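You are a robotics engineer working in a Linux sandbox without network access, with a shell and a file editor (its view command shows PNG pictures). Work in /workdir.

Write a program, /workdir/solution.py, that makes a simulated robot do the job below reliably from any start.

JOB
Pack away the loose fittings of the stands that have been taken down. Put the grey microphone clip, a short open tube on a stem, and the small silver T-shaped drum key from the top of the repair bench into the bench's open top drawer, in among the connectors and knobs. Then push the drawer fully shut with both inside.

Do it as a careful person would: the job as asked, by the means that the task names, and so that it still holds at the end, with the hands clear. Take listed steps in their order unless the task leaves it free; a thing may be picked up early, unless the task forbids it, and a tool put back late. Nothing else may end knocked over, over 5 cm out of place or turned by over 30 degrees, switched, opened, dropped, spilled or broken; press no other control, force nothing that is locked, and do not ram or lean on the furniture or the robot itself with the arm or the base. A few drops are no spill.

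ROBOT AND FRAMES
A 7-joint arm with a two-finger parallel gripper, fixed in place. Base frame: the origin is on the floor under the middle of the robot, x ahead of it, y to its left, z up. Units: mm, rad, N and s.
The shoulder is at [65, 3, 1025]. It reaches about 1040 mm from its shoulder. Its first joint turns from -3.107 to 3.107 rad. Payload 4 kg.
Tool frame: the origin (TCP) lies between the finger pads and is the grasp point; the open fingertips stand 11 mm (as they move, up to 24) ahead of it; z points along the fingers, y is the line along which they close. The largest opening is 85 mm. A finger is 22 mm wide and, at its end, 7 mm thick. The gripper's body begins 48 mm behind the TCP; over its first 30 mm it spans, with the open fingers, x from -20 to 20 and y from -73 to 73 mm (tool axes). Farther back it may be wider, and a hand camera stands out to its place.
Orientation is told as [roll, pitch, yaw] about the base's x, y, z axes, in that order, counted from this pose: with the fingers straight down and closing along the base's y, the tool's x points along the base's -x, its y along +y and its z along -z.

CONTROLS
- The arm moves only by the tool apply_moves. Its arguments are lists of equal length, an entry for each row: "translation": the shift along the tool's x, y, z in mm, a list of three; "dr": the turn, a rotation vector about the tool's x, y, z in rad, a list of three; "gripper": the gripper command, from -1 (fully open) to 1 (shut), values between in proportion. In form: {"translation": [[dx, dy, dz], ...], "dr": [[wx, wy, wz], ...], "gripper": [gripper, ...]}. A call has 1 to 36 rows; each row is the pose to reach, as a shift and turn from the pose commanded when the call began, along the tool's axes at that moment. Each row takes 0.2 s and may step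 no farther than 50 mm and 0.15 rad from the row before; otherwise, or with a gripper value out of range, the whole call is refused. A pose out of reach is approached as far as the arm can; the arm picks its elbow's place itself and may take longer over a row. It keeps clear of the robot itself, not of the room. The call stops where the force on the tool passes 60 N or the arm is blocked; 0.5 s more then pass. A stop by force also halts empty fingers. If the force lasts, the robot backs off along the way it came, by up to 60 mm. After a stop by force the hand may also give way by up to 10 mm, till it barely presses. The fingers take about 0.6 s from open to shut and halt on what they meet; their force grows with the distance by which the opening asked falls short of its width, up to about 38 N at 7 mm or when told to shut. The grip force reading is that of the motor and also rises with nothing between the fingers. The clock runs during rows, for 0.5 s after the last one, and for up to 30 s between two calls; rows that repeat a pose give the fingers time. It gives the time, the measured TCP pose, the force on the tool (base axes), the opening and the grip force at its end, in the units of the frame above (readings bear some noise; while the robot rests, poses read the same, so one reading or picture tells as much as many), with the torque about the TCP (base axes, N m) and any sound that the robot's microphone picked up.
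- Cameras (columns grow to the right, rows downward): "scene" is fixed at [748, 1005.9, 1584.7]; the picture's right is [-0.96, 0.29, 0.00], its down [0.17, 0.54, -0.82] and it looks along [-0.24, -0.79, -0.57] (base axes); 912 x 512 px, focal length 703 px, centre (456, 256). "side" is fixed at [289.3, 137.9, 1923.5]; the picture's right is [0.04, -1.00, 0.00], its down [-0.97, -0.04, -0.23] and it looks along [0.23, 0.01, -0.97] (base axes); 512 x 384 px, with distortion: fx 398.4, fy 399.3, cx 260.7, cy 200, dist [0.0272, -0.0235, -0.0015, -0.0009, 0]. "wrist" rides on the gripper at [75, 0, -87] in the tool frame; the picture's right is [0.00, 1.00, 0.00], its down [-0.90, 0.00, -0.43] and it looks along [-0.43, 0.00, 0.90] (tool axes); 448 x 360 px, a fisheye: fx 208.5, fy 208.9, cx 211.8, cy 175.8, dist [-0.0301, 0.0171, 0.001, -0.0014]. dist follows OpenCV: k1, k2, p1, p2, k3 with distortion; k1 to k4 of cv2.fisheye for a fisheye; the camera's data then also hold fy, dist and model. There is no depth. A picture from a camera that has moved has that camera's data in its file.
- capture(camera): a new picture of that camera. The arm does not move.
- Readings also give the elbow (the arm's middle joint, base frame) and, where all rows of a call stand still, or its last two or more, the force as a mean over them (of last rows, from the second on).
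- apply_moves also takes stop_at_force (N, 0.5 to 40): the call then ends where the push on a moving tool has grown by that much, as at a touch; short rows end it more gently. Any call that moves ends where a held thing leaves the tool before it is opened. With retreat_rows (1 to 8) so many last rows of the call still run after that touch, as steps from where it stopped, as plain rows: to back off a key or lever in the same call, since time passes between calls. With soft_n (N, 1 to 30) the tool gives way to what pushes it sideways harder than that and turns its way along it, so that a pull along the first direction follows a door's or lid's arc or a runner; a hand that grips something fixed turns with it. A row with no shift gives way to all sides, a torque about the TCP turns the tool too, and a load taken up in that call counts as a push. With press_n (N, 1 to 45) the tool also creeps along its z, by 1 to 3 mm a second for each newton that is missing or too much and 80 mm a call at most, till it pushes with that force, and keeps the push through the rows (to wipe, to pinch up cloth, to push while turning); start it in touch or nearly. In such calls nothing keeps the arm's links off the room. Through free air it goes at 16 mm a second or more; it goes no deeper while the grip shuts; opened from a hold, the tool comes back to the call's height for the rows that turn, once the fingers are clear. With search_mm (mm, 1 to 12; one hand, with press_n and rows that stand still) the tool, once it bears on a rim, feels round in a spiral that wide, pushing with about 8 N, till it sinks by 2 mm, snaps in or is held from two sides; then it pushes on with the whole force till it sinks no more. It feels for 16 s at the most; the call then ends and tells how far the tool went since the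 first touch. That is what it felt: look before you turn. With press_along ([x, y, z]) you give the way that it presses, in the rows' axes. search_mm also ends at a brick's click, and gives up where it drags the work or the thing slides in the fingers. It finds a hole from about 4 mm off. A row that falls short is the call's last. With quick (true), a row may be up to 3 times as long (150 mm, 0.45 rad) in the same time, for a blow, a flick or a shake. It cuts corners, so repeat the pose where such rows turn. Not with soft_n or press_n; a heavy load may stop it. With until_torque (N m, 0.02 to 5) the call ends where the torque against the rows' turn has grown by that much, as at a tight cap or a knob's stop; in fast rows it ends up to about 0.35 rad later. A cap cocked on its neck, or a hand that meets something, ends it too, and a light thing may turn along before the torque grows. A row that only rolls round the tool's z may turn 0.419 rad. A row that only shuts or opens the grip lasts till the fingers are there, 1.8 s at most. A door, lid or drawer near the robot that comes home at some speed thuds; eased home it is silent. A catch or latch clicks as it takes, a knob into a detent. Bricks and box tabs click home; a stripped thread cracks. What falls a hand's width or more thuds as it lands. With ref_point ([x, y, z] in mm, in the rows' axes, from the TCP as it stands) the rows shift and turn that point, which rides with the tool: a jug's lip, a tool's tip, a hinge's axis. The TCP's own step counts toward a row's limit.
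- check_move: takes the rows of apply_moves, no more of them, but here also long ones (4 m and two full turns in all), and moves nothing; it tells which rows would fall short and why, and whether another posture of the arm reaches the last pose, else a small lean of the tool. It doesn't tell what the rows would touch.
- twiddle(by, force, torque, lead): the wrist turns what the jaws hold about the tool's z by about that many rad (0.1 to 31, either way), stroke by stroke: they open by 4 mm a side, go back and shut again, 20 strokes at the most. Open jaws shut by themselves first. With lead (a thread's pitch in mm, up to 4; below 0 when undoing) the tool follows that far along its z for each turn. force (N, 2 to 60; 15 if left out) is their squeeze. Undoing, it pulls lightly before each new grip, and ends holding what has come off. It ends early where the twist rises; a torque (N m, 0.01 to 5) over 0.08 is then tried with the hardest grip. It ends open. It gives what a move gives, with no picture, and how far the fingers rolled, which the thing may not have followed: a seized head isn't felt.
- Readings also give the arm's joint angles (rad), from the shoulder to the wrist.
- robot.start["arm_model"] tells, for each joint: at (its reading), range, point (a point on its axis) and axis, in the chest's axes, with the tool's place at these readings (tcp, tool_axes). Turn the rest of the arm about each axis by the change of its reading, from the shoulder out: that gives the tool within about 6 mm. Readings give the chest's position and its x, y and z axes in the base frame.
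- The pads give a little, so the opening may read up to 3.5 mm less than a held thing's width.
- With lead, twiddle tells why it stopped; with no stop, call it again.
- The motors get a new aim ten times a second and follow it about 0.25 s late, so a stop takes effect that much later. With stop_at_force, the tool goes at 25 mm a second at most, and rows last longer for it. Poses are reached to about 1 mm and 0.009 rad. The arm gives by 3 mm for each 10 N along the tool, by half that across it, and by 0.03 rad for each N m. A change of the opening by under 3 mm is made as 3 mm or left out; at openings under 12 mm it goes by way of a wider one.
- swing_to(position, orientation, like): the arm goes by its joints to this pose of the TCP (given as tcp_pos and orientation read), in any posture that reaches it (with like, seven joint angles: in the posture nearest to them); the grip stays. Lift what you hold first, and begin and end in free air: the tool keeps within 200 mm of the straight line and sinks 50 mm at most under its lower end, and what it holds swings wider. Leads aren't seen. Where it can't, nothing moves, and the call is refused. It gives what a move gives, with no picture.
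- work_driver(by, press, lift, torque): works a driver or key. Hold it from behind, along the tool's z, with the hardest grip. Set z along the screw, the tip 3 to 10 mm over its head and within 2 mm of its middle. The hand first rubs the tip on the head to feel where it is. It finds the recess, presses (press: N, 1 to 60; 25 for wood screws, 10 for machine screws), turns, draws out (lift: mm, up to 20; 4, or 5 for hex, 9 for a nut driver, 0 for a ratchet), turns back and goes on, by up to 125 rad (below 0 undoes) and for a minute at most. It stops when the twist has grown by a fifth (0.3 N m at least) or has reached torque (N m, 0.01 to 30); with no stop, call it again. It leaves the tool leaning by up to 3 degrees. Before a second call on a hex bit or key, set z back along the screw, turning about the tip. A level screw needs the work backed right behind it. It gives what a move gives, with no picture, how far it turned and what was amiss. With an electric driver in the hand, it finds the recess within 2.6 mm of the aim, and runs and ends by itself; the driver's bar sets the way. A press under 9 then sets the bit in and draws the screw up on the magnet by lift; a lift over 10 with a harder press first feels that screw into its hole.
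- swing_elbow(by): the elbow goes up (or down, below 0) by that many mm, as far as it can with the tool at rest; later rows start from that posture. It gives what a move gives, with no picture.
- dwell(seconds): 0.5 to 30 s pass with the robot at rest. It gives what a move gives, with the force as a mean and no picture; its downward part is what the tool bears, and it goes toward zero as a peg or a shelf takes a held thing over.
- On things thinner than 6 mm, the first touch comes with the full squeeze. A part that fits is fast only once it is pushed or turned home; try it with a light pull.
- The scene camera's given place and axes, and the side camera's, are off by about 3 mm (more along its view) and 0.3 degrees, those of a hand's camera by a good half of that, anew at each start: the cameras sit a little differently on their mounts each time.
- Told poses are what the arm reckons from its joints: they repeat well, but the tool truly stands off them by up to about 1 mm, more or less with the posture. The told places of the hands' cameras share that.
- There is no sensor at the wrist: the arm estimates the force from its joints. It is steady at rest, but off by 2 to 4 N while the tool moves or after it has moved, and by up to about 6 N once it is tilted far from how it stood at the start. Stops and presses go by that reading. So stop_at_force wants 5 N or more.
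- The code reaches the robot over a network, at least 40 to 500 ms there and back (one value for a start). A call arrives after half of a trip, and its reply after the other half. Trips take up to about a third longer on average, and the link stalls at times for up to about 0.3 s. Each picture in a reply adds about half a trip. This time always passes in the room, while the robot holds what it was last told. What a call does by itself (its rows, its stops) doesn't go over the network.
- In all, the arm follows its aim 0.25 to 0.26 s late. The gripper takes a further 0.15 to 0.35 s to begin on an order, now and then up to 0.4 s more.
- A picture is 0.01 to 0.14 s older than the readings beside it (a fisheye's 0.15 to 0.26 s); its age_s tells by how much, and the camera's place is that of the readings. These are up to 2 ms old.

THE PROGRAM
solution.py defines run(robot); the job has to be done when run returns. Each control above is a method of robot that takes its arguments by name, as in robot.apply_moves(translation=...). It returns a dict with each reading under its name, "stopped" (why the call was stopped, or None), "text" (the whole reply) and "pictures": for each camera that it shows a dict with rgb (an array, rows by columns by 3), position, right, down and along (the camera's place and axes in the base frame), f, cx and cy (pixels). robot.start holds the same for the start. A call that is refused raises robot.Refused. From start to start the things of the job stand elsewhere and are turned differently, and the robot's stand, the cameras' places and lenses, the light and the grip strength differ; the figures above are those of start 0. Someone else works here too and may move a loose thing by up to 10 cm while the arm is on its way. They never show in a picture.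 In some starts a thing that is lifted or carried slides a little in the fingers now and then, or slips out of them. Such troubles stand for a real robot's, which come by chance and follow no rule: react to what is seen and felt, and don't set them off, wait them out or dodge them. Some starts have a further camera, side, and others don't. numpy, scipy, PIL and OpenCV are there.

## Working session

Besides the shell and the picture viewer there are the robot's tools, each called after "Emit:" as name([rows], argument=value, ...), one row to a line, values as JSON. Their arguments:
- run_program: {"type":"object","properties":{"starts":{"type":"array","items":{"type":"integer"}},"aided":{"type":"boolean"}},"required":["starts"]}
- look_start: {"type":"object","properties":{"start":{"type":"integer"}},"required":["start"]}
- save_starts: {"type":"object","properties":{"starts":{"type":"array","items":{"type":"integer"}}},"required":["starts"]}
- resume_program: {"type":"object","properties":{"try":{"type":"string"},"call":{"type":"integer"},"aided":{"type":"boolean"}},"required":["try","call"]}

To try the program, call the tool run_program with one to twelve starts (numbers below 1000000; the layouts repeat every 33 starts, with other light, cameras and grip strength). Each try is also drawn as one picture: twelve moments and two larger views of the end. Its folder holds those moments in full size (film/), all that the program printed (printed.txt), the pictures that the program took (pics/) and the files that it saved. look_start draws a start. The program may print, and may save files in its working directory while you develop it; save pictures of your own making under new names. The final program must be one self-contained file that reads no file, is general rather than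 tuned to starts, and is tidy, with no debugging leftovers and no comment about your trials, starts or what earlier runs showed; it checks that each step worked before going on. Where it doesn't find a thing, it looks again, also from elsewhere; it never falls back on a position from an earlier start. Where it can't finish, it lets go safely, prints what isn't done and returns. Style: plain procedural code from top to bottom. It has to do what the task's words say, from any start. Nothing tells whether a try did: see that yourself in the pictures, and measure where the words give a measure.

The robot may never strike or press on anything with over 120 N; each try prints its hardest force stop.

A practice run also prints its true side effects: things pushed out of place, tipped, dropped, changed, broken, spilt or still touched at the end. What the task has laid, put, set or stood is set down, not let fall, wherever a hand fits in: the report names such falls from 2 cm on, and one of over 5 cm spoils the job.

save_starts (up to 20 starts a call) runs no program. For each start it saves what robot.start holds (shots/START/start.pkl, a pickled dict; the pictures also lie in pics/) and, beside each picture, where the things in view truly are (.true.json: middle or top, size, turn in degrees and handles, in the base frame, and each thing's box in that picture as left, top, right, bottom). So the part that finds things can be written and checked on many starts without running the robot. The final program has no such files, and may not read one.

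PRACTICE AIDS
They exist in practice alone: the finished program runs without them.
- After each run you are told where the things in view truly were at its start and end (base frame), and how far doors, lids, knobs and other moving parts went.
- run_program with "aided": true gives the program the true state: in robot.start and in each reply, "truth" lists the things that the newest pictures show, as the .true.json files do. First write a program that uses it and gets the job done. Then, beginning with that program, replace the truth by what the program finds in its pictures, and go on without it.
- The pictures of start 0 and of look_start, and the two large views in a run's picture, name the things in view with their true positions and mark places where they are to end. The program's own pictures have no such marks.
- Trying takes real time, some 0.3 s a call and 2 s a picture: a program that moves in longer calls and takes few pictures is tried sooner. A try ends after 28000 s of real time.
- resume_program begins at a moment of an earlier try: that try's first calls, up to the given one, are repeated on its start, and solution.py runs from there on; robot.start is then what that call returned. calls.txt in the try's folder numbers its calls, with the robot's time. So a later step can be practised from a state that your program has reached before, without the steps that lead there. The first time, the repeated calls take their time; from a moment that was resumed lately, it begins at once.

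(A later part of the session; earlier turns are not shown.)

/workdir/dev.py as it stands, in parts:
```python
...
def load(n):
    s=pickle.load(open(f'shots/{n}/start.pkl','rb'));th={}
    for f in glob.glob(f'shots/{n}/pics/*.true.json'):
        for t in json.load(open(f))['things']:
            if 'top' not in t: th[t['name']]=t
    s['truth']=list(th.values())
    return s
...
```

```bash
cd /workdir; md5sum solution.py; for s in 6613 6608 6622; do echo "== $s"; cat runs/023_start$s/printed.txt | head -30; cut -c1-200 runs/023_start$s/calls.txt | head -110; done
```

```text
6f3aa6fdb17964aa423e4d765120df4f  solution.py
== 6613
The drum key isn't in the fingers; looking for it again.
Done: the clip and the key are in the drawer, and it is shut.
1 21.4 s swing_to
2 22.6 s dwell
3 22.8 s capture
4 36.8 s apply_moves
5 38.0 s dwell
6 38.2 s capture
7 42.2 s apply_moves
8 43.4 s dwell
9 43.6 s capture
10 47.4 s apply_moves
11 48.6 s dwell
12 48.8 s capture
13 80.6 s apply_moves
14 84.8 s apply_moves
15 85.9 s dwell
16 86.1 s capture
17 97.8 s apply_moves
18 99.0 s dwell
19 99.2 s capture
20 102.3 s apply_moves
21 104.3 s apply_moves
22 105.8 s apply_moves
23 108.0 s apply_moves
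24 109.2 s dwell
25 109.3 s capture
26 111.2 s apply_moves
27 112.4 s dwell
28 112.6 s capture
29 117.4 s apply_moves
30 119.5 s apply_moves
31 123.1 s apply_moves
32 125.0 s apply_moves
33 126.9 s apply_moves
34 129.4 s apply_moves
35 134.5 s apply_moves
36 137.4 s apply_moves
37 138.6 s dwell
38 138.8 s capture
39 144.2 s apply_moves
40 145.4 s dwell
41 145.6 s capture
42 149.5 s apply_moves
43 150.7 s dwell
44 150.8 s capture
45 164.8 s apply_moves
46 168.9 s apply_moves
47 170.2 s dwell
48 170.3 s capture
49 175.3 s apply_moves
50 176.5 s dwell
51 176.7 s capture
52 179.1 s apply_moves
53 181.0 s apply_moves
54 182.6 s apply_moves
55 185.1 s apply_moves
56 186.6 s apply_moves
57 188.5 s apply_moves
58 190.4 s apply_moves
59 191.7 s apply_moves
60 194.8 s apply_moves
61 196.0 s dwell
62 196.2 s capture
63 201.9 s swing_to
64 203.0 s apply_moves
65 204.2 s dwell
66 204.4 s capture
67 206.5 s apply_moves
68 208.5 s apply_moves
69 210.0 s apply_moves
70 212.1 s apply_moves
71 213.3 s dwell
72 213.5 s capture
73 215.1 s apply_moves
74 216.3 s dwell
75 216.5 s capture
76 220.8 s apply_moves
77 222.9 s apply_moves
78 226.3 s apply_moves
79 228.0 s apply_moves
80 229.9 s apply_moves
81 232.6 s apply_moves
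82 237.7 s apply_moves
83 240.2 s apply_moves
84 241.4 s dwell
85 241.6 s capture
86 245.6 s apply_moves
87 246.8 s dwell
88 247.0 s capture
89 250.8 s apply_moves
90 252.0 s dwell
91 252.2 s capture
92 256.4 s apply_moves
93 260.0 s swing_to
94 261.9 s apply_moves
95 265.9 s apply_moves
96 273.8 s apply_moves
97 278.1 s apply_moves
98 281.4 s apply_moves
99 282.7 s apply_moves
100 283.9 s dwell
101 284.1 s capture
102 285.8 s apply_moves
103 288.4 s apply_moves
== 6608
Done: the clip and the key are in the drawer, and it is shut.
1 28.8 s swing_to
2 29.9 s dwell
3 30.0 s capture
4 45.2 s apply_moves
5 46.3 s dwell
6 46.5 s capture
7 50.5 s apply_moves
8 51.7 s dwell
9 51.8 s capture
10 55.5 s apply_moves
11 56.7 s dwell
12 56.8 s capture
13 68.2 s apply_moves
14 72.3 s apply_moves
15 73.4 s dwell
16 73.5 s capture
17 80.7 s apply_moves
18 81.8 s dwell
19 81.9 s capture
20 86.0 s apply_moves
21 87.1 s dwell
22 87.2 s capture
23 90.9 s apply_moves
24 92.8 s apply_moves
25 94.3 s apply_moves
26 96.3 s apply_moves
27 98.1 s apply_moves
28 100.4 s apply_moves
29 102.2 s apply_moves
30 104.0 s apply_moves
31 105.1 s apply_moves
32 107.7 s apply_moves
33 108.8 s dwell
34 109.0 s capture
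35 116.6 s apply_moves
36 117.7 s dwell
37 117.8 s capture
38 120.8 s apply_moves
39 122.7 s apply_moves
40 124.2 s apply_moves
41 126.0 s apply_moves
42 127.1 s dwell
43 127.2 s capture
44 129.0 s apply_moves
45 130.1 s dwell
46 130.2 s capture
47 135.6 s apply_moves
48 137.7 s apply_moves
49 140.9 s apply_moves
50 142.7 s apply_moves
51 144.6 s apply_moves
52 147.0 s apply_moves
53 156.3 s swing_to
54 157.9 s apply_moves
55 159.1 s dwell
56 159.2 s capture
57 164.5 s apply_moves
58 165.6 s dwell
59 165.7 s capture
60 169.4 s apply_moves
61 170.6 s dwell
62 170.7 s capture
63 181.3 s apply_moves
64 185.3 s apply_moves
65 186.4 s dwell
66 186.6 s capture
67 191.4 s apply_moves
68 192.5 s dwell
69 192.6 s capture
70 194.7 s apply_moves
71 196.5 s apply_moves
72 198.0 s apply_moves
73 200.0 s apply_moves
74 201.1 s dwell
75 201.3 s capture
76 202.8 s apply_moves
77 203.9 s dwell
78 204.1 s capture
79 210.2 s apply_moves
80 212.2 s apply_moves
81 215.7 s apply_moves
82 217.3 s apply_moves
83 219.2 s apply_moves
84 221.8 s apply_moves
85 223.6 s apply_moves
86 224.7 s dwell
87 224.9 s capture
88 230.4 s apply_moves
89 231.5 s dwell
90 231.6 s capture
91 235.4 s apply_moves
92 236.5 s dwell
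93 236.6 s capture
94 240.9 s apply_moves
95 244.4 s swing_to
96 246.3 s apply_moves
97 250.1 s apply_moves
98 258.0 s apply_moves
99 262.2 s apply_moves
100 265.4 s apply_moves
101 266.9 s apply_moves
102 268.0 s dwell
103 268.1 s capture
104 269.7 s apply_moves
105 272.1 s apply_moves
== 6622
Done: the clip and the key are in the drawer, and it is shut.
1 39.6 s swing_to
2 40.9 s dwell
3 41.1 s capture
4 52.2 s apply_moves
5 53.4 s dwell
6 53.6 s capture
7 57.5 s apply_moves
8 58.7 s dwell
9 58.9 s capture
10 62.8 s apply_moves
11 64.0 s dwell
12 64.2 s capture
13 78.4 s apply_moves
14 82.8 s swing_to
15 83.9 s apply_moves
16 85.1 s dwell
17 85.3 s capture
18 92.9 s apply_moves
19 94.1 s dwell
20 94.4 s capture
21 97.7 s apply_moves
22 99.7 s apply_moves
23 101.1 s apply_moves
24 103.2 s apply_moves
25 105.2 s apply_moves
26 107.3 s apply_moves
27 109.3 s apply_moves
28 111.2 s apply_moves
29 112.5 s apply_moves
30 114.9 s apply_moves
31 116.1 s dwell
32 116.3 s capture
33 125.0 s apply_moves
34 126.3 s dwell
35 126.5 s capture
36 129.4 s apply_moves
37 131.4 s apply_moves
38 132.9 s apply_moves
39 134.9 s apply_moves
40 136.1 s dwell
41 136.3 s capture
42 138.2 s apply_moves
43 139.4 s dwell
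44 139.6 s capture
45 145.0 s apply_moves
46 147.7 s apply_moves
47 149.9 s apply_moves
48 153.2 s apply_moves
49 155.4 s apply_moves
50 157.3 s apply_moves
51 159.9 s apply_moves
52 169.2 s swing_to
53 171.0 s apply_moves
54 172.2 s dwell
55 172.4 s capture
56 176.3 s apply_moves
57 177.5 s dwell
58 177.7 s capture
59 181.6 s apply_moves
60 182.8 s dwell
61 183.0 s capture
62 194.3 s apply_moves
63 198.3 s swing_to
64 199.4 s apply_moves
65 200.7 s dwell
66 200.9 s capture
67 204.7 s apply_moves
68 205.9 s dwell
69 206.2 s capture
70 208.3 s apply_moves
71 210.3 s apply_moves
72 211.8 s apply_moves
73 213.7 s apply_moves
74 214.9 s dwell
75 215.2 s capture
76 216.8 s apply_moves
77 218.0 s dwell
78 218.3 s capture
79 223.8 s apply_moves
80 225.9 s apply_moves
81 229.2 s apply_moves
82 231.2 s apply_moves
83 233.1 s apply_moves
84 235.8 s apply_moves
85 240.9 s apply_moves
86 243.6 s apply_moves
87 244.8 s dwell
88 245.1 s capture
89 248.9 s apply_moves
90 250.2 s dwell
91 250.4 s capture
92 254.2 s apply_moves
93 255.4 s dwell
94 255.7 s capture
95 259.9 s apply_moves
96 263.4 s swing_to
97 265.4 s apply_moves
98 269.3 s apply_moves
99 277.2 s apply_moves
100 281.6 s apply_moves
101 285.1 s apply_moves
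102 286.4 s apply_moves
103 287.7 s dwell
104 287.9 s capture
105 289.6 s apply_moves
106 292.1 s apply_moves
```

View /workdir/runs/023_start6613/film.png

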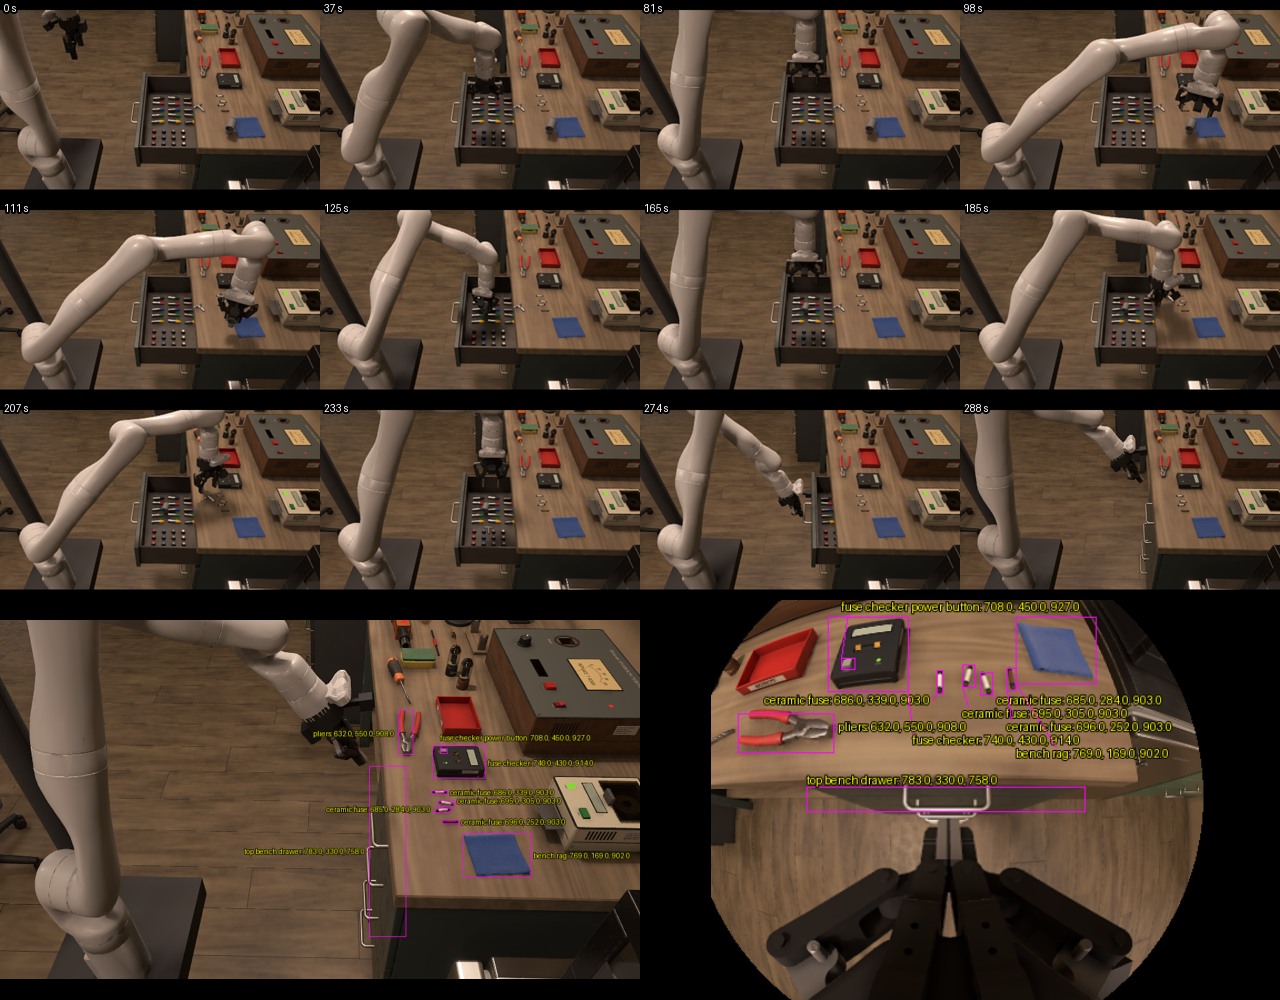

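```bash
cd /workdir; ls runs/023_start6613 runs/023_start6613/pics | head -120; grep -n "isn't in the fingers" -B60 -A25 solution.py | sed -n 1,170p
```

```text
runs/023_start6613:
calls.txt
film
film.png
pics
printed.txt
solution.py

runs/023_start6613/pics:
000_scene.json
000_scene.png
000_side.json
000_side.png
000_wrist.json
000_wrist.png
004_wrist.json
004_wrist.png
008_wrist.json
008_wrist.png
012_wrist.json
012_wrist.png
016_wrist.json
016_wrist.png
022_wrist.json
022_wrist.png
026_wrist.json
026_wrist.png
033_wrist.json
033_wrist.png
037_wrist.json
037_wrist.png
050_wrist.json
050_wrist.png
054_wrist.json
054_wrist.png
057_wrist.json
057_wrist.png
062_wrist.json
062_wrist.png
066_wrist.json
066_wrist.png
079_wrist.json
079_wrist.png
083_wrist.json
083_wrist.png
090_wrist.json
090_wrist.png
093_wrist.json
093_wrist.png
105_wrist.json
105_wrist.png
109_wrist.json
109_wrist.png
112_wrist.json
112_wrist.png
124_wrist.json
124_wrist.png
962-        lower(job, pose[2])
963-    let_go(job)
964-    return True
965-
966-
967-def put_in_drawer(job, plan):
968-    """Carry the thing low over the bench to its edge, from there the short way into the drawer,
969-    and lower it till it touches."""
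970-    pose = pose_on(job, plan["goal"], plan["local"])
971-    above = carried(plan["goal"], pose)
972-    edge = shifted(above, u=25 - plan["goal"]["at"][0])
973-    way = [edge, above] if in_reach(job, hand_pose(job), edge, above) else [above]
974-    if not (move(job, *way, shifted(pose, z=36), step=45) and holding(job, plan)):
975-        return False
976-    move(job, shifted(pose, z=14), step=4, stop_at_force=7)
977-    lower(job, pose[2])
978-    return True
979-
980-
981-def gripping(job):
982-    """Whether the fingers are shut on something, once they have come to rest."""
983-    if job["opening"] > 0:
984-        return False
985-    set_opening(job, 0)
986-    return job["now"]["width"] > 3
987-
988-
989-def put_back(job, plan):
990-    """Take what the fingers still hold back over its place on the bench, and lower it."""
991-    here, above = hand_pose(job), carried(plan["thing"], pose_on(job, plan["thing"], plan["local"]))
992-    if np.linalg.norm((here - above)[:2]) > 8:
993-        move(job, shifted(here, z=above[2] - here[2]), above)
994-    lower(job, FLOOR_Z)
995-
996-
997-def let_go(job):
998-    """Open the fingers a little and take the hand straight up; they open fully with the next move."""
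999-    set_opening(job, max(job["opening"], job["now"]["width"] + 7))
1000-    move(job, shifted(hand_pose(job), z=40), step=10)
1001-    rise(job)
1002-    job["opening"] = FULL_OPENING
1003-
1004-
1005-def pack(job, name):
1006-    """Get the thing from the bench into the drawer, beginning anew whenever it is moved or lost."""
1007-    kept = room_to_keep(job, name)
1008-    for attempt in range(9):
1009-        thing, view = find_on_bench(job, name)
1010-        if not thing:
1011-            return seen_in_drawer(job, name)
1012-        plan = take_aim(job, name, thing, view, kept)
1013-        if not plan:
1014-            continue
1015-        choosy = attempt < 5 or not plan["goal"]
1016-        if choosy and plan["poor"] and draw_nearer(job, plan, clutter(job, view, thing)) or not plan["goal"]:
1017-            continue
1018-        delivered = take_hold(job, plan) and lift(job, plan, choosy) and put_in_drawer(job, plan)
1019-        if not delivered and gripping(job):
1020-            put_back(job, plan)
1021-        elif not delivered:
1022:            print(f"The {name} isn't in the fingers; looking for it again.")
1023-        let_go(job)
1024-        if delivered and seen_in_drawer(job, name, LENIENCY):
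1025-            return True
1026-    return False
1027-
1028-
1029-# ---------------------------------------------------------------- shutting the drawer
1030-
1031-def pushing_pose(face, lean):
1032-    """The pose in which the side of the shut fingers lies on the handle of a drawer at this place."""
1033-    contact = hand_axes(0, lean) @ [11 + HANDLE_RADIUS, 0, 8]
1034-    return np.r_[np.array([face + HANDLE_U, 0, HANDLE_Z]) - contact, 0, lean]
1035-
1036-
1037-def reach_handle(job):
1038-    """Bring the shut fingers down in front of the handle, the hand steep so as to keep off the robot's body."""
1039-    job["opening"] = 0
1040-    for lean, gap in ((0, 28), (10, 15)):
1041-        ready = shifted(pushing_pose(job["bench"]["face"], np.radians(lean)), u=-gap)
1042-        if (rise(job) and swing(job, shifted(ready, z=TRAVEL_Z - ready[2])) and move(job, shifted(ready, z=80))
1043-                and move(job, ready, step=12, stop_at_force=12)):
1044-            return True
1045-    return False
1046-
1047-
```

```bash
cd /workdir; python3 - <<'E'
from PIL import Image, ImageDraw
import glob, json, os
def sheet(run, names, out):
    ims=[]
    for n in names:
        im=Image.open(f'{run}/pics/{n}').convert('RGB')
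        d=ImageDraw.Draw(im); j=json.load(open(f'{run}/pics/{n}'.replace('.png','.json')))
        d.text((4,4), n+' '+str([round(v) for v in j['position']]), fill='yellow')
        ims.append(im)
    W=3; H=(len(ims)+W-1)//W
    S=Image.new('RGB',(448*W,360*H))
    for i,im in enumerate(ims): S.paste(im,(448*(i%W),360*(i//W)))
    S.save(out)
sheet('runs/023_start6613',['062_wrist.png','066_wrist.png','079_wrist.png','083_wrist.png','090_wrist.png','093_wrist.png'],'/tmp/s6613.png')
for s in (6608,6622):
    fs=sorted(os.path.basename(f) for f in glob.glob(f'runs/023_start{s}/pics/*_wrist.png'))
    print(s,fs)
    sheet(f'runs/023_start{s}',fs[5:14] if s==6608 else fs[4:13],f'/tmp/s{s}.png')
E
sed -n 895,965p solution.py
```

```text
6608 ['000_wrist.png', '004_wrist.png', '008_wrist.png', '012_wrist.png', '016_wrist.png', '022_wrist.png', '026_wrist.png', '030_wrist.png', '045_wrist.png', '049_wrist.png', '056_wrist.png', '060_wrist.png', '073_wrist.png', '077_wrist.png', '080_wrist.png', '085_wrist.png', '089_wrist.png', '095_wrist.png', '099_wrist.png', '109_wrist.png', '113_wrist.png', '116_wrist.png', '128_wrist.png']
6622 ['000_wrist.png', '004_wrist.png', '008_wrist.png', '012_wrist.png', '016_wrist.png', '023_wrist.png', '027_wrist.png', '042_wrist.png', '046_wrist.png', '053_wrist.png', '056_wrist.png', '070_wrist.png', '073_wrist.png', '077_wrist.png', '083_wrist.png', '087_wrist.png', '093_wrist.png', '097_wrist.png', '109_wrist.png', '112_wrist.png', '115_wrist.png', '127_wrist.png']
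        plan = thing and plan_for(job, thing, job["overview"])
        if plan and plan["goal"]:
            hand = hand_at(pose_on(job, plan["goal"], plan["local"]), hand_points(plan["width"] + 6))
            room = map_hull(hand[hand[:, 2] < FLOOR_Z + 75]) | footprint(plan["goal"])
            kept.append(obstacle(room, UNDERSIDE_Z, 15))
    return kept


def take_aim(job, name, thing, view, kept):
    """Bring the open hand over the thing, until a close look finds it where the plan has it."""
    for _ in range(4):
        plan = plan_for(job, thing, view, kept)
        if not plan or not travel(job, shifted(pose_on(job, thing, plan["local"]), back=STAND_OFF)):
            return None
        view = look(job)
        seen = (search(job, view, name, around(thing, 105), BENCH_Z)
                or search(job, view, name, around(thing, 6), BENCH_Z, LENIENCY))
        if not seen:
            return None
        period = np.radians(RESTS[seen["rest"]]["period"])
        turned = (seen["yaw"] - thing["yaw"] + period / 2) % period - period / 2
        if seen["rest"] == thing["rest"] and np.linalg.norm(seen["at"] - thing["at"]) < 8 and abs(turned) < 0.2:
            return dict(plan, thing=dict(seen, yaw=thing["yaw"] + turned))
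        thing = seen
    return None


def holding(job, plan):
    return abs(job["now"]["width"] - plan["width"]) < 4.5


def take_hold(job, plan):
    """Lower the open fingers around the thing, and shut them on it."""
    grasp = pose_on(job, plan["thing"], plan["local"])
    job["opening"] = plan["opening"]
    if not (move(job, shifted(grasp, back=30), step=15)
            and move(job, shifted(grasp, back=4), step=6, stop_at_force=9)):
        return False
    move(job, grasp, step=2, stop_at_force=9)
    set_opening(job, 0)
    return holding(job, plan)


def lift(job, plan, choosy):
    """Lift the thing. If choosy, it doesn't count where the thing has slid toward the fingertips."""
    gripped = look(job)
    if not move(job, carried(plan["thing"], pose_on(job, plan["thing"], plan["local"])), step=15):
        return False
    sunk = slide(job["bench"], plan["thing"], gripped, look(job))
    return holding(job, plan) and not (choosy and sunk > plan["depth"] / 3)


def lower(job, z):
    """Straight down to the height z, or to a touch. An early stop counts as one only if it comes again."""
    heights = [np.inf, hand_pose(job)[2]]
    while heights[-2] - heights[-1] > 1.5 and heights[-1] > z + 3:
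        move(job, shifted(hand_pose(job), z=z - 3 - heights[-1]), step=1.5, stop_at_force=6)
        heights.append(hand_pose(job)[2])


def draw_nearer(job, plan, obstacles):
    """Move the thing, just clear of the bench, to a handier place. False if there is none."""
    pose = handier_pose(job, plan, obstacles)
    if pose is None:
        return False
    if take_hold(job, plan):
        move(job, shifted(hand_pose(job), z=6), shifted(pose, z=6), step=8, stop_at_force=12)
        lower(job, pose[2])
    let_go(job)
    return True
```

View /tmp/s6613.png

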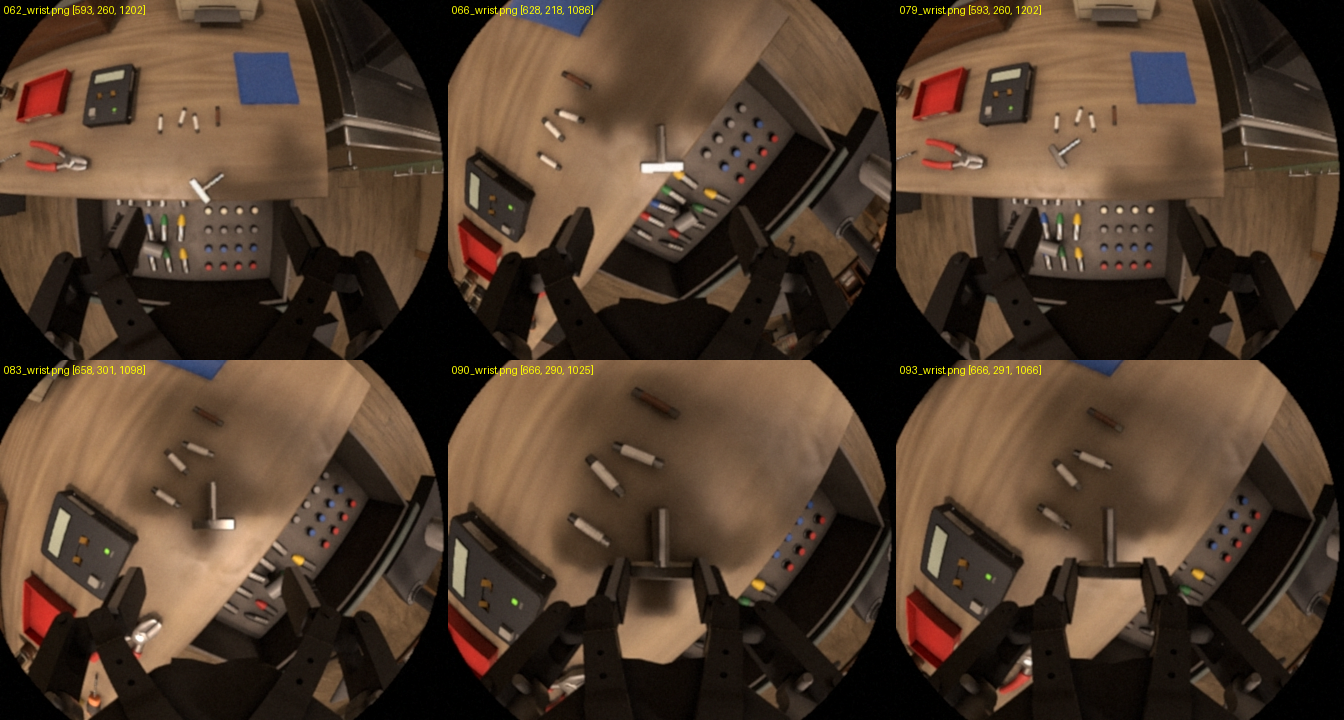

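View /tmp/s6608.png

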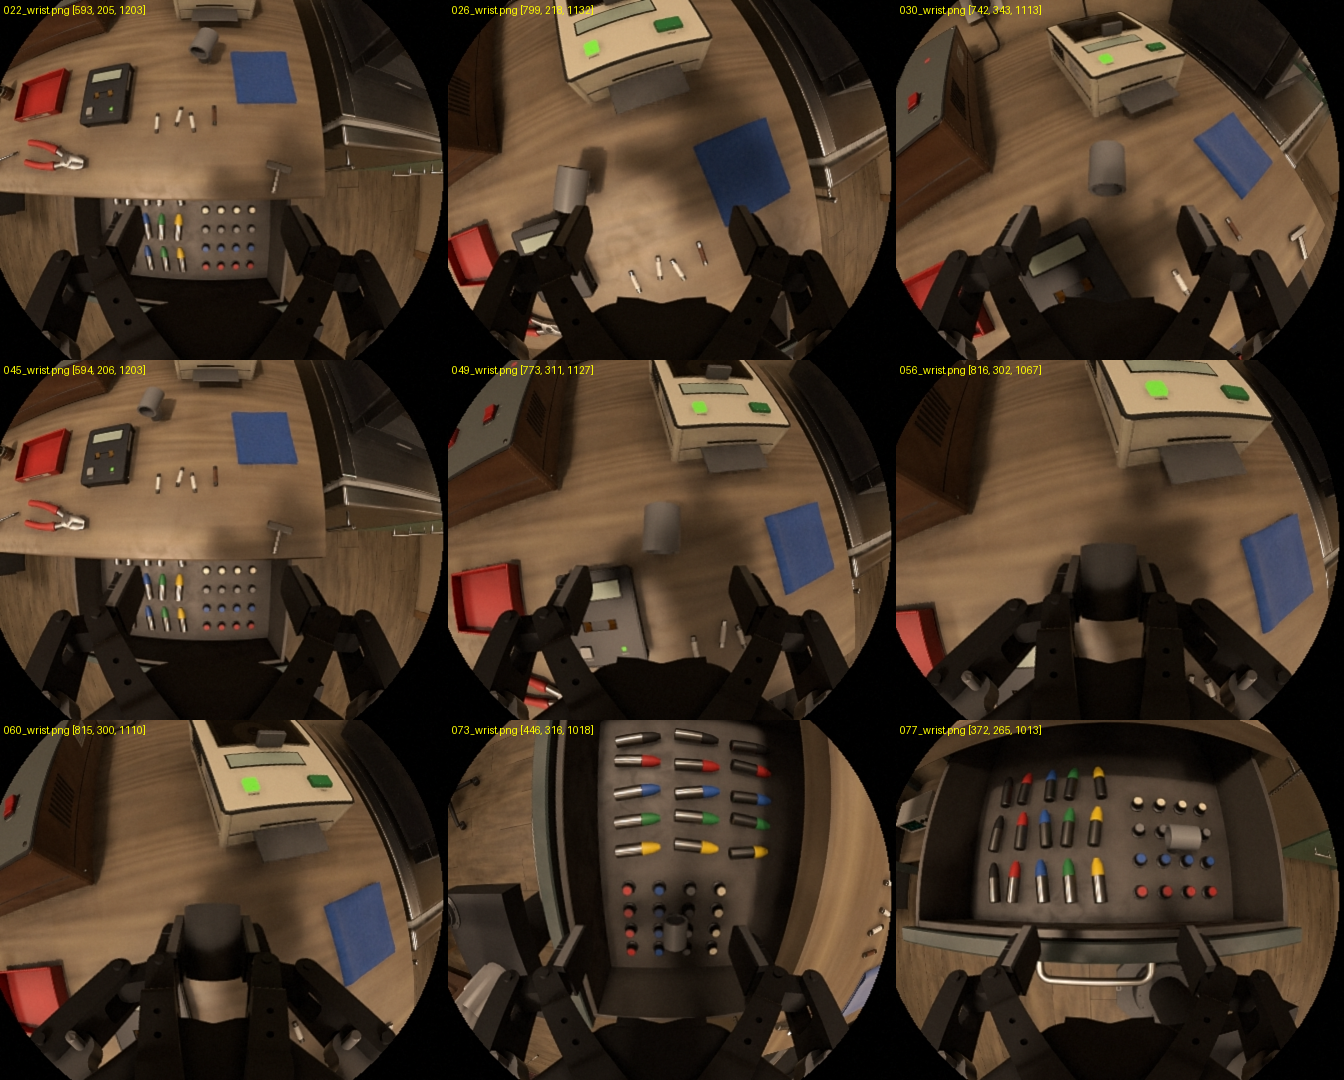

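View /tmp/s6622.png

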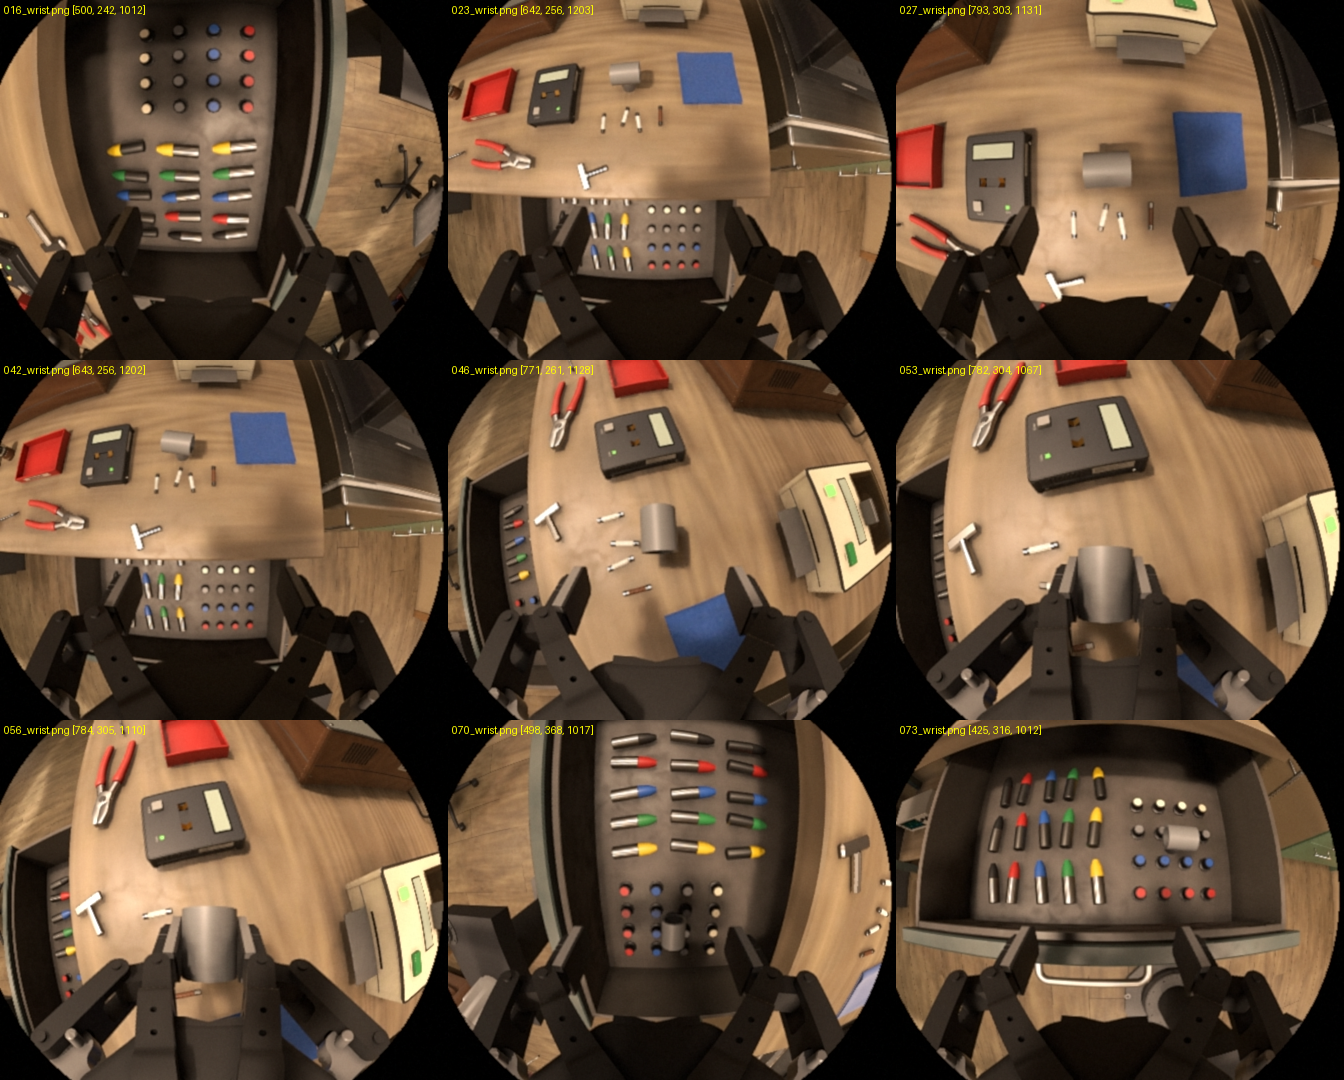

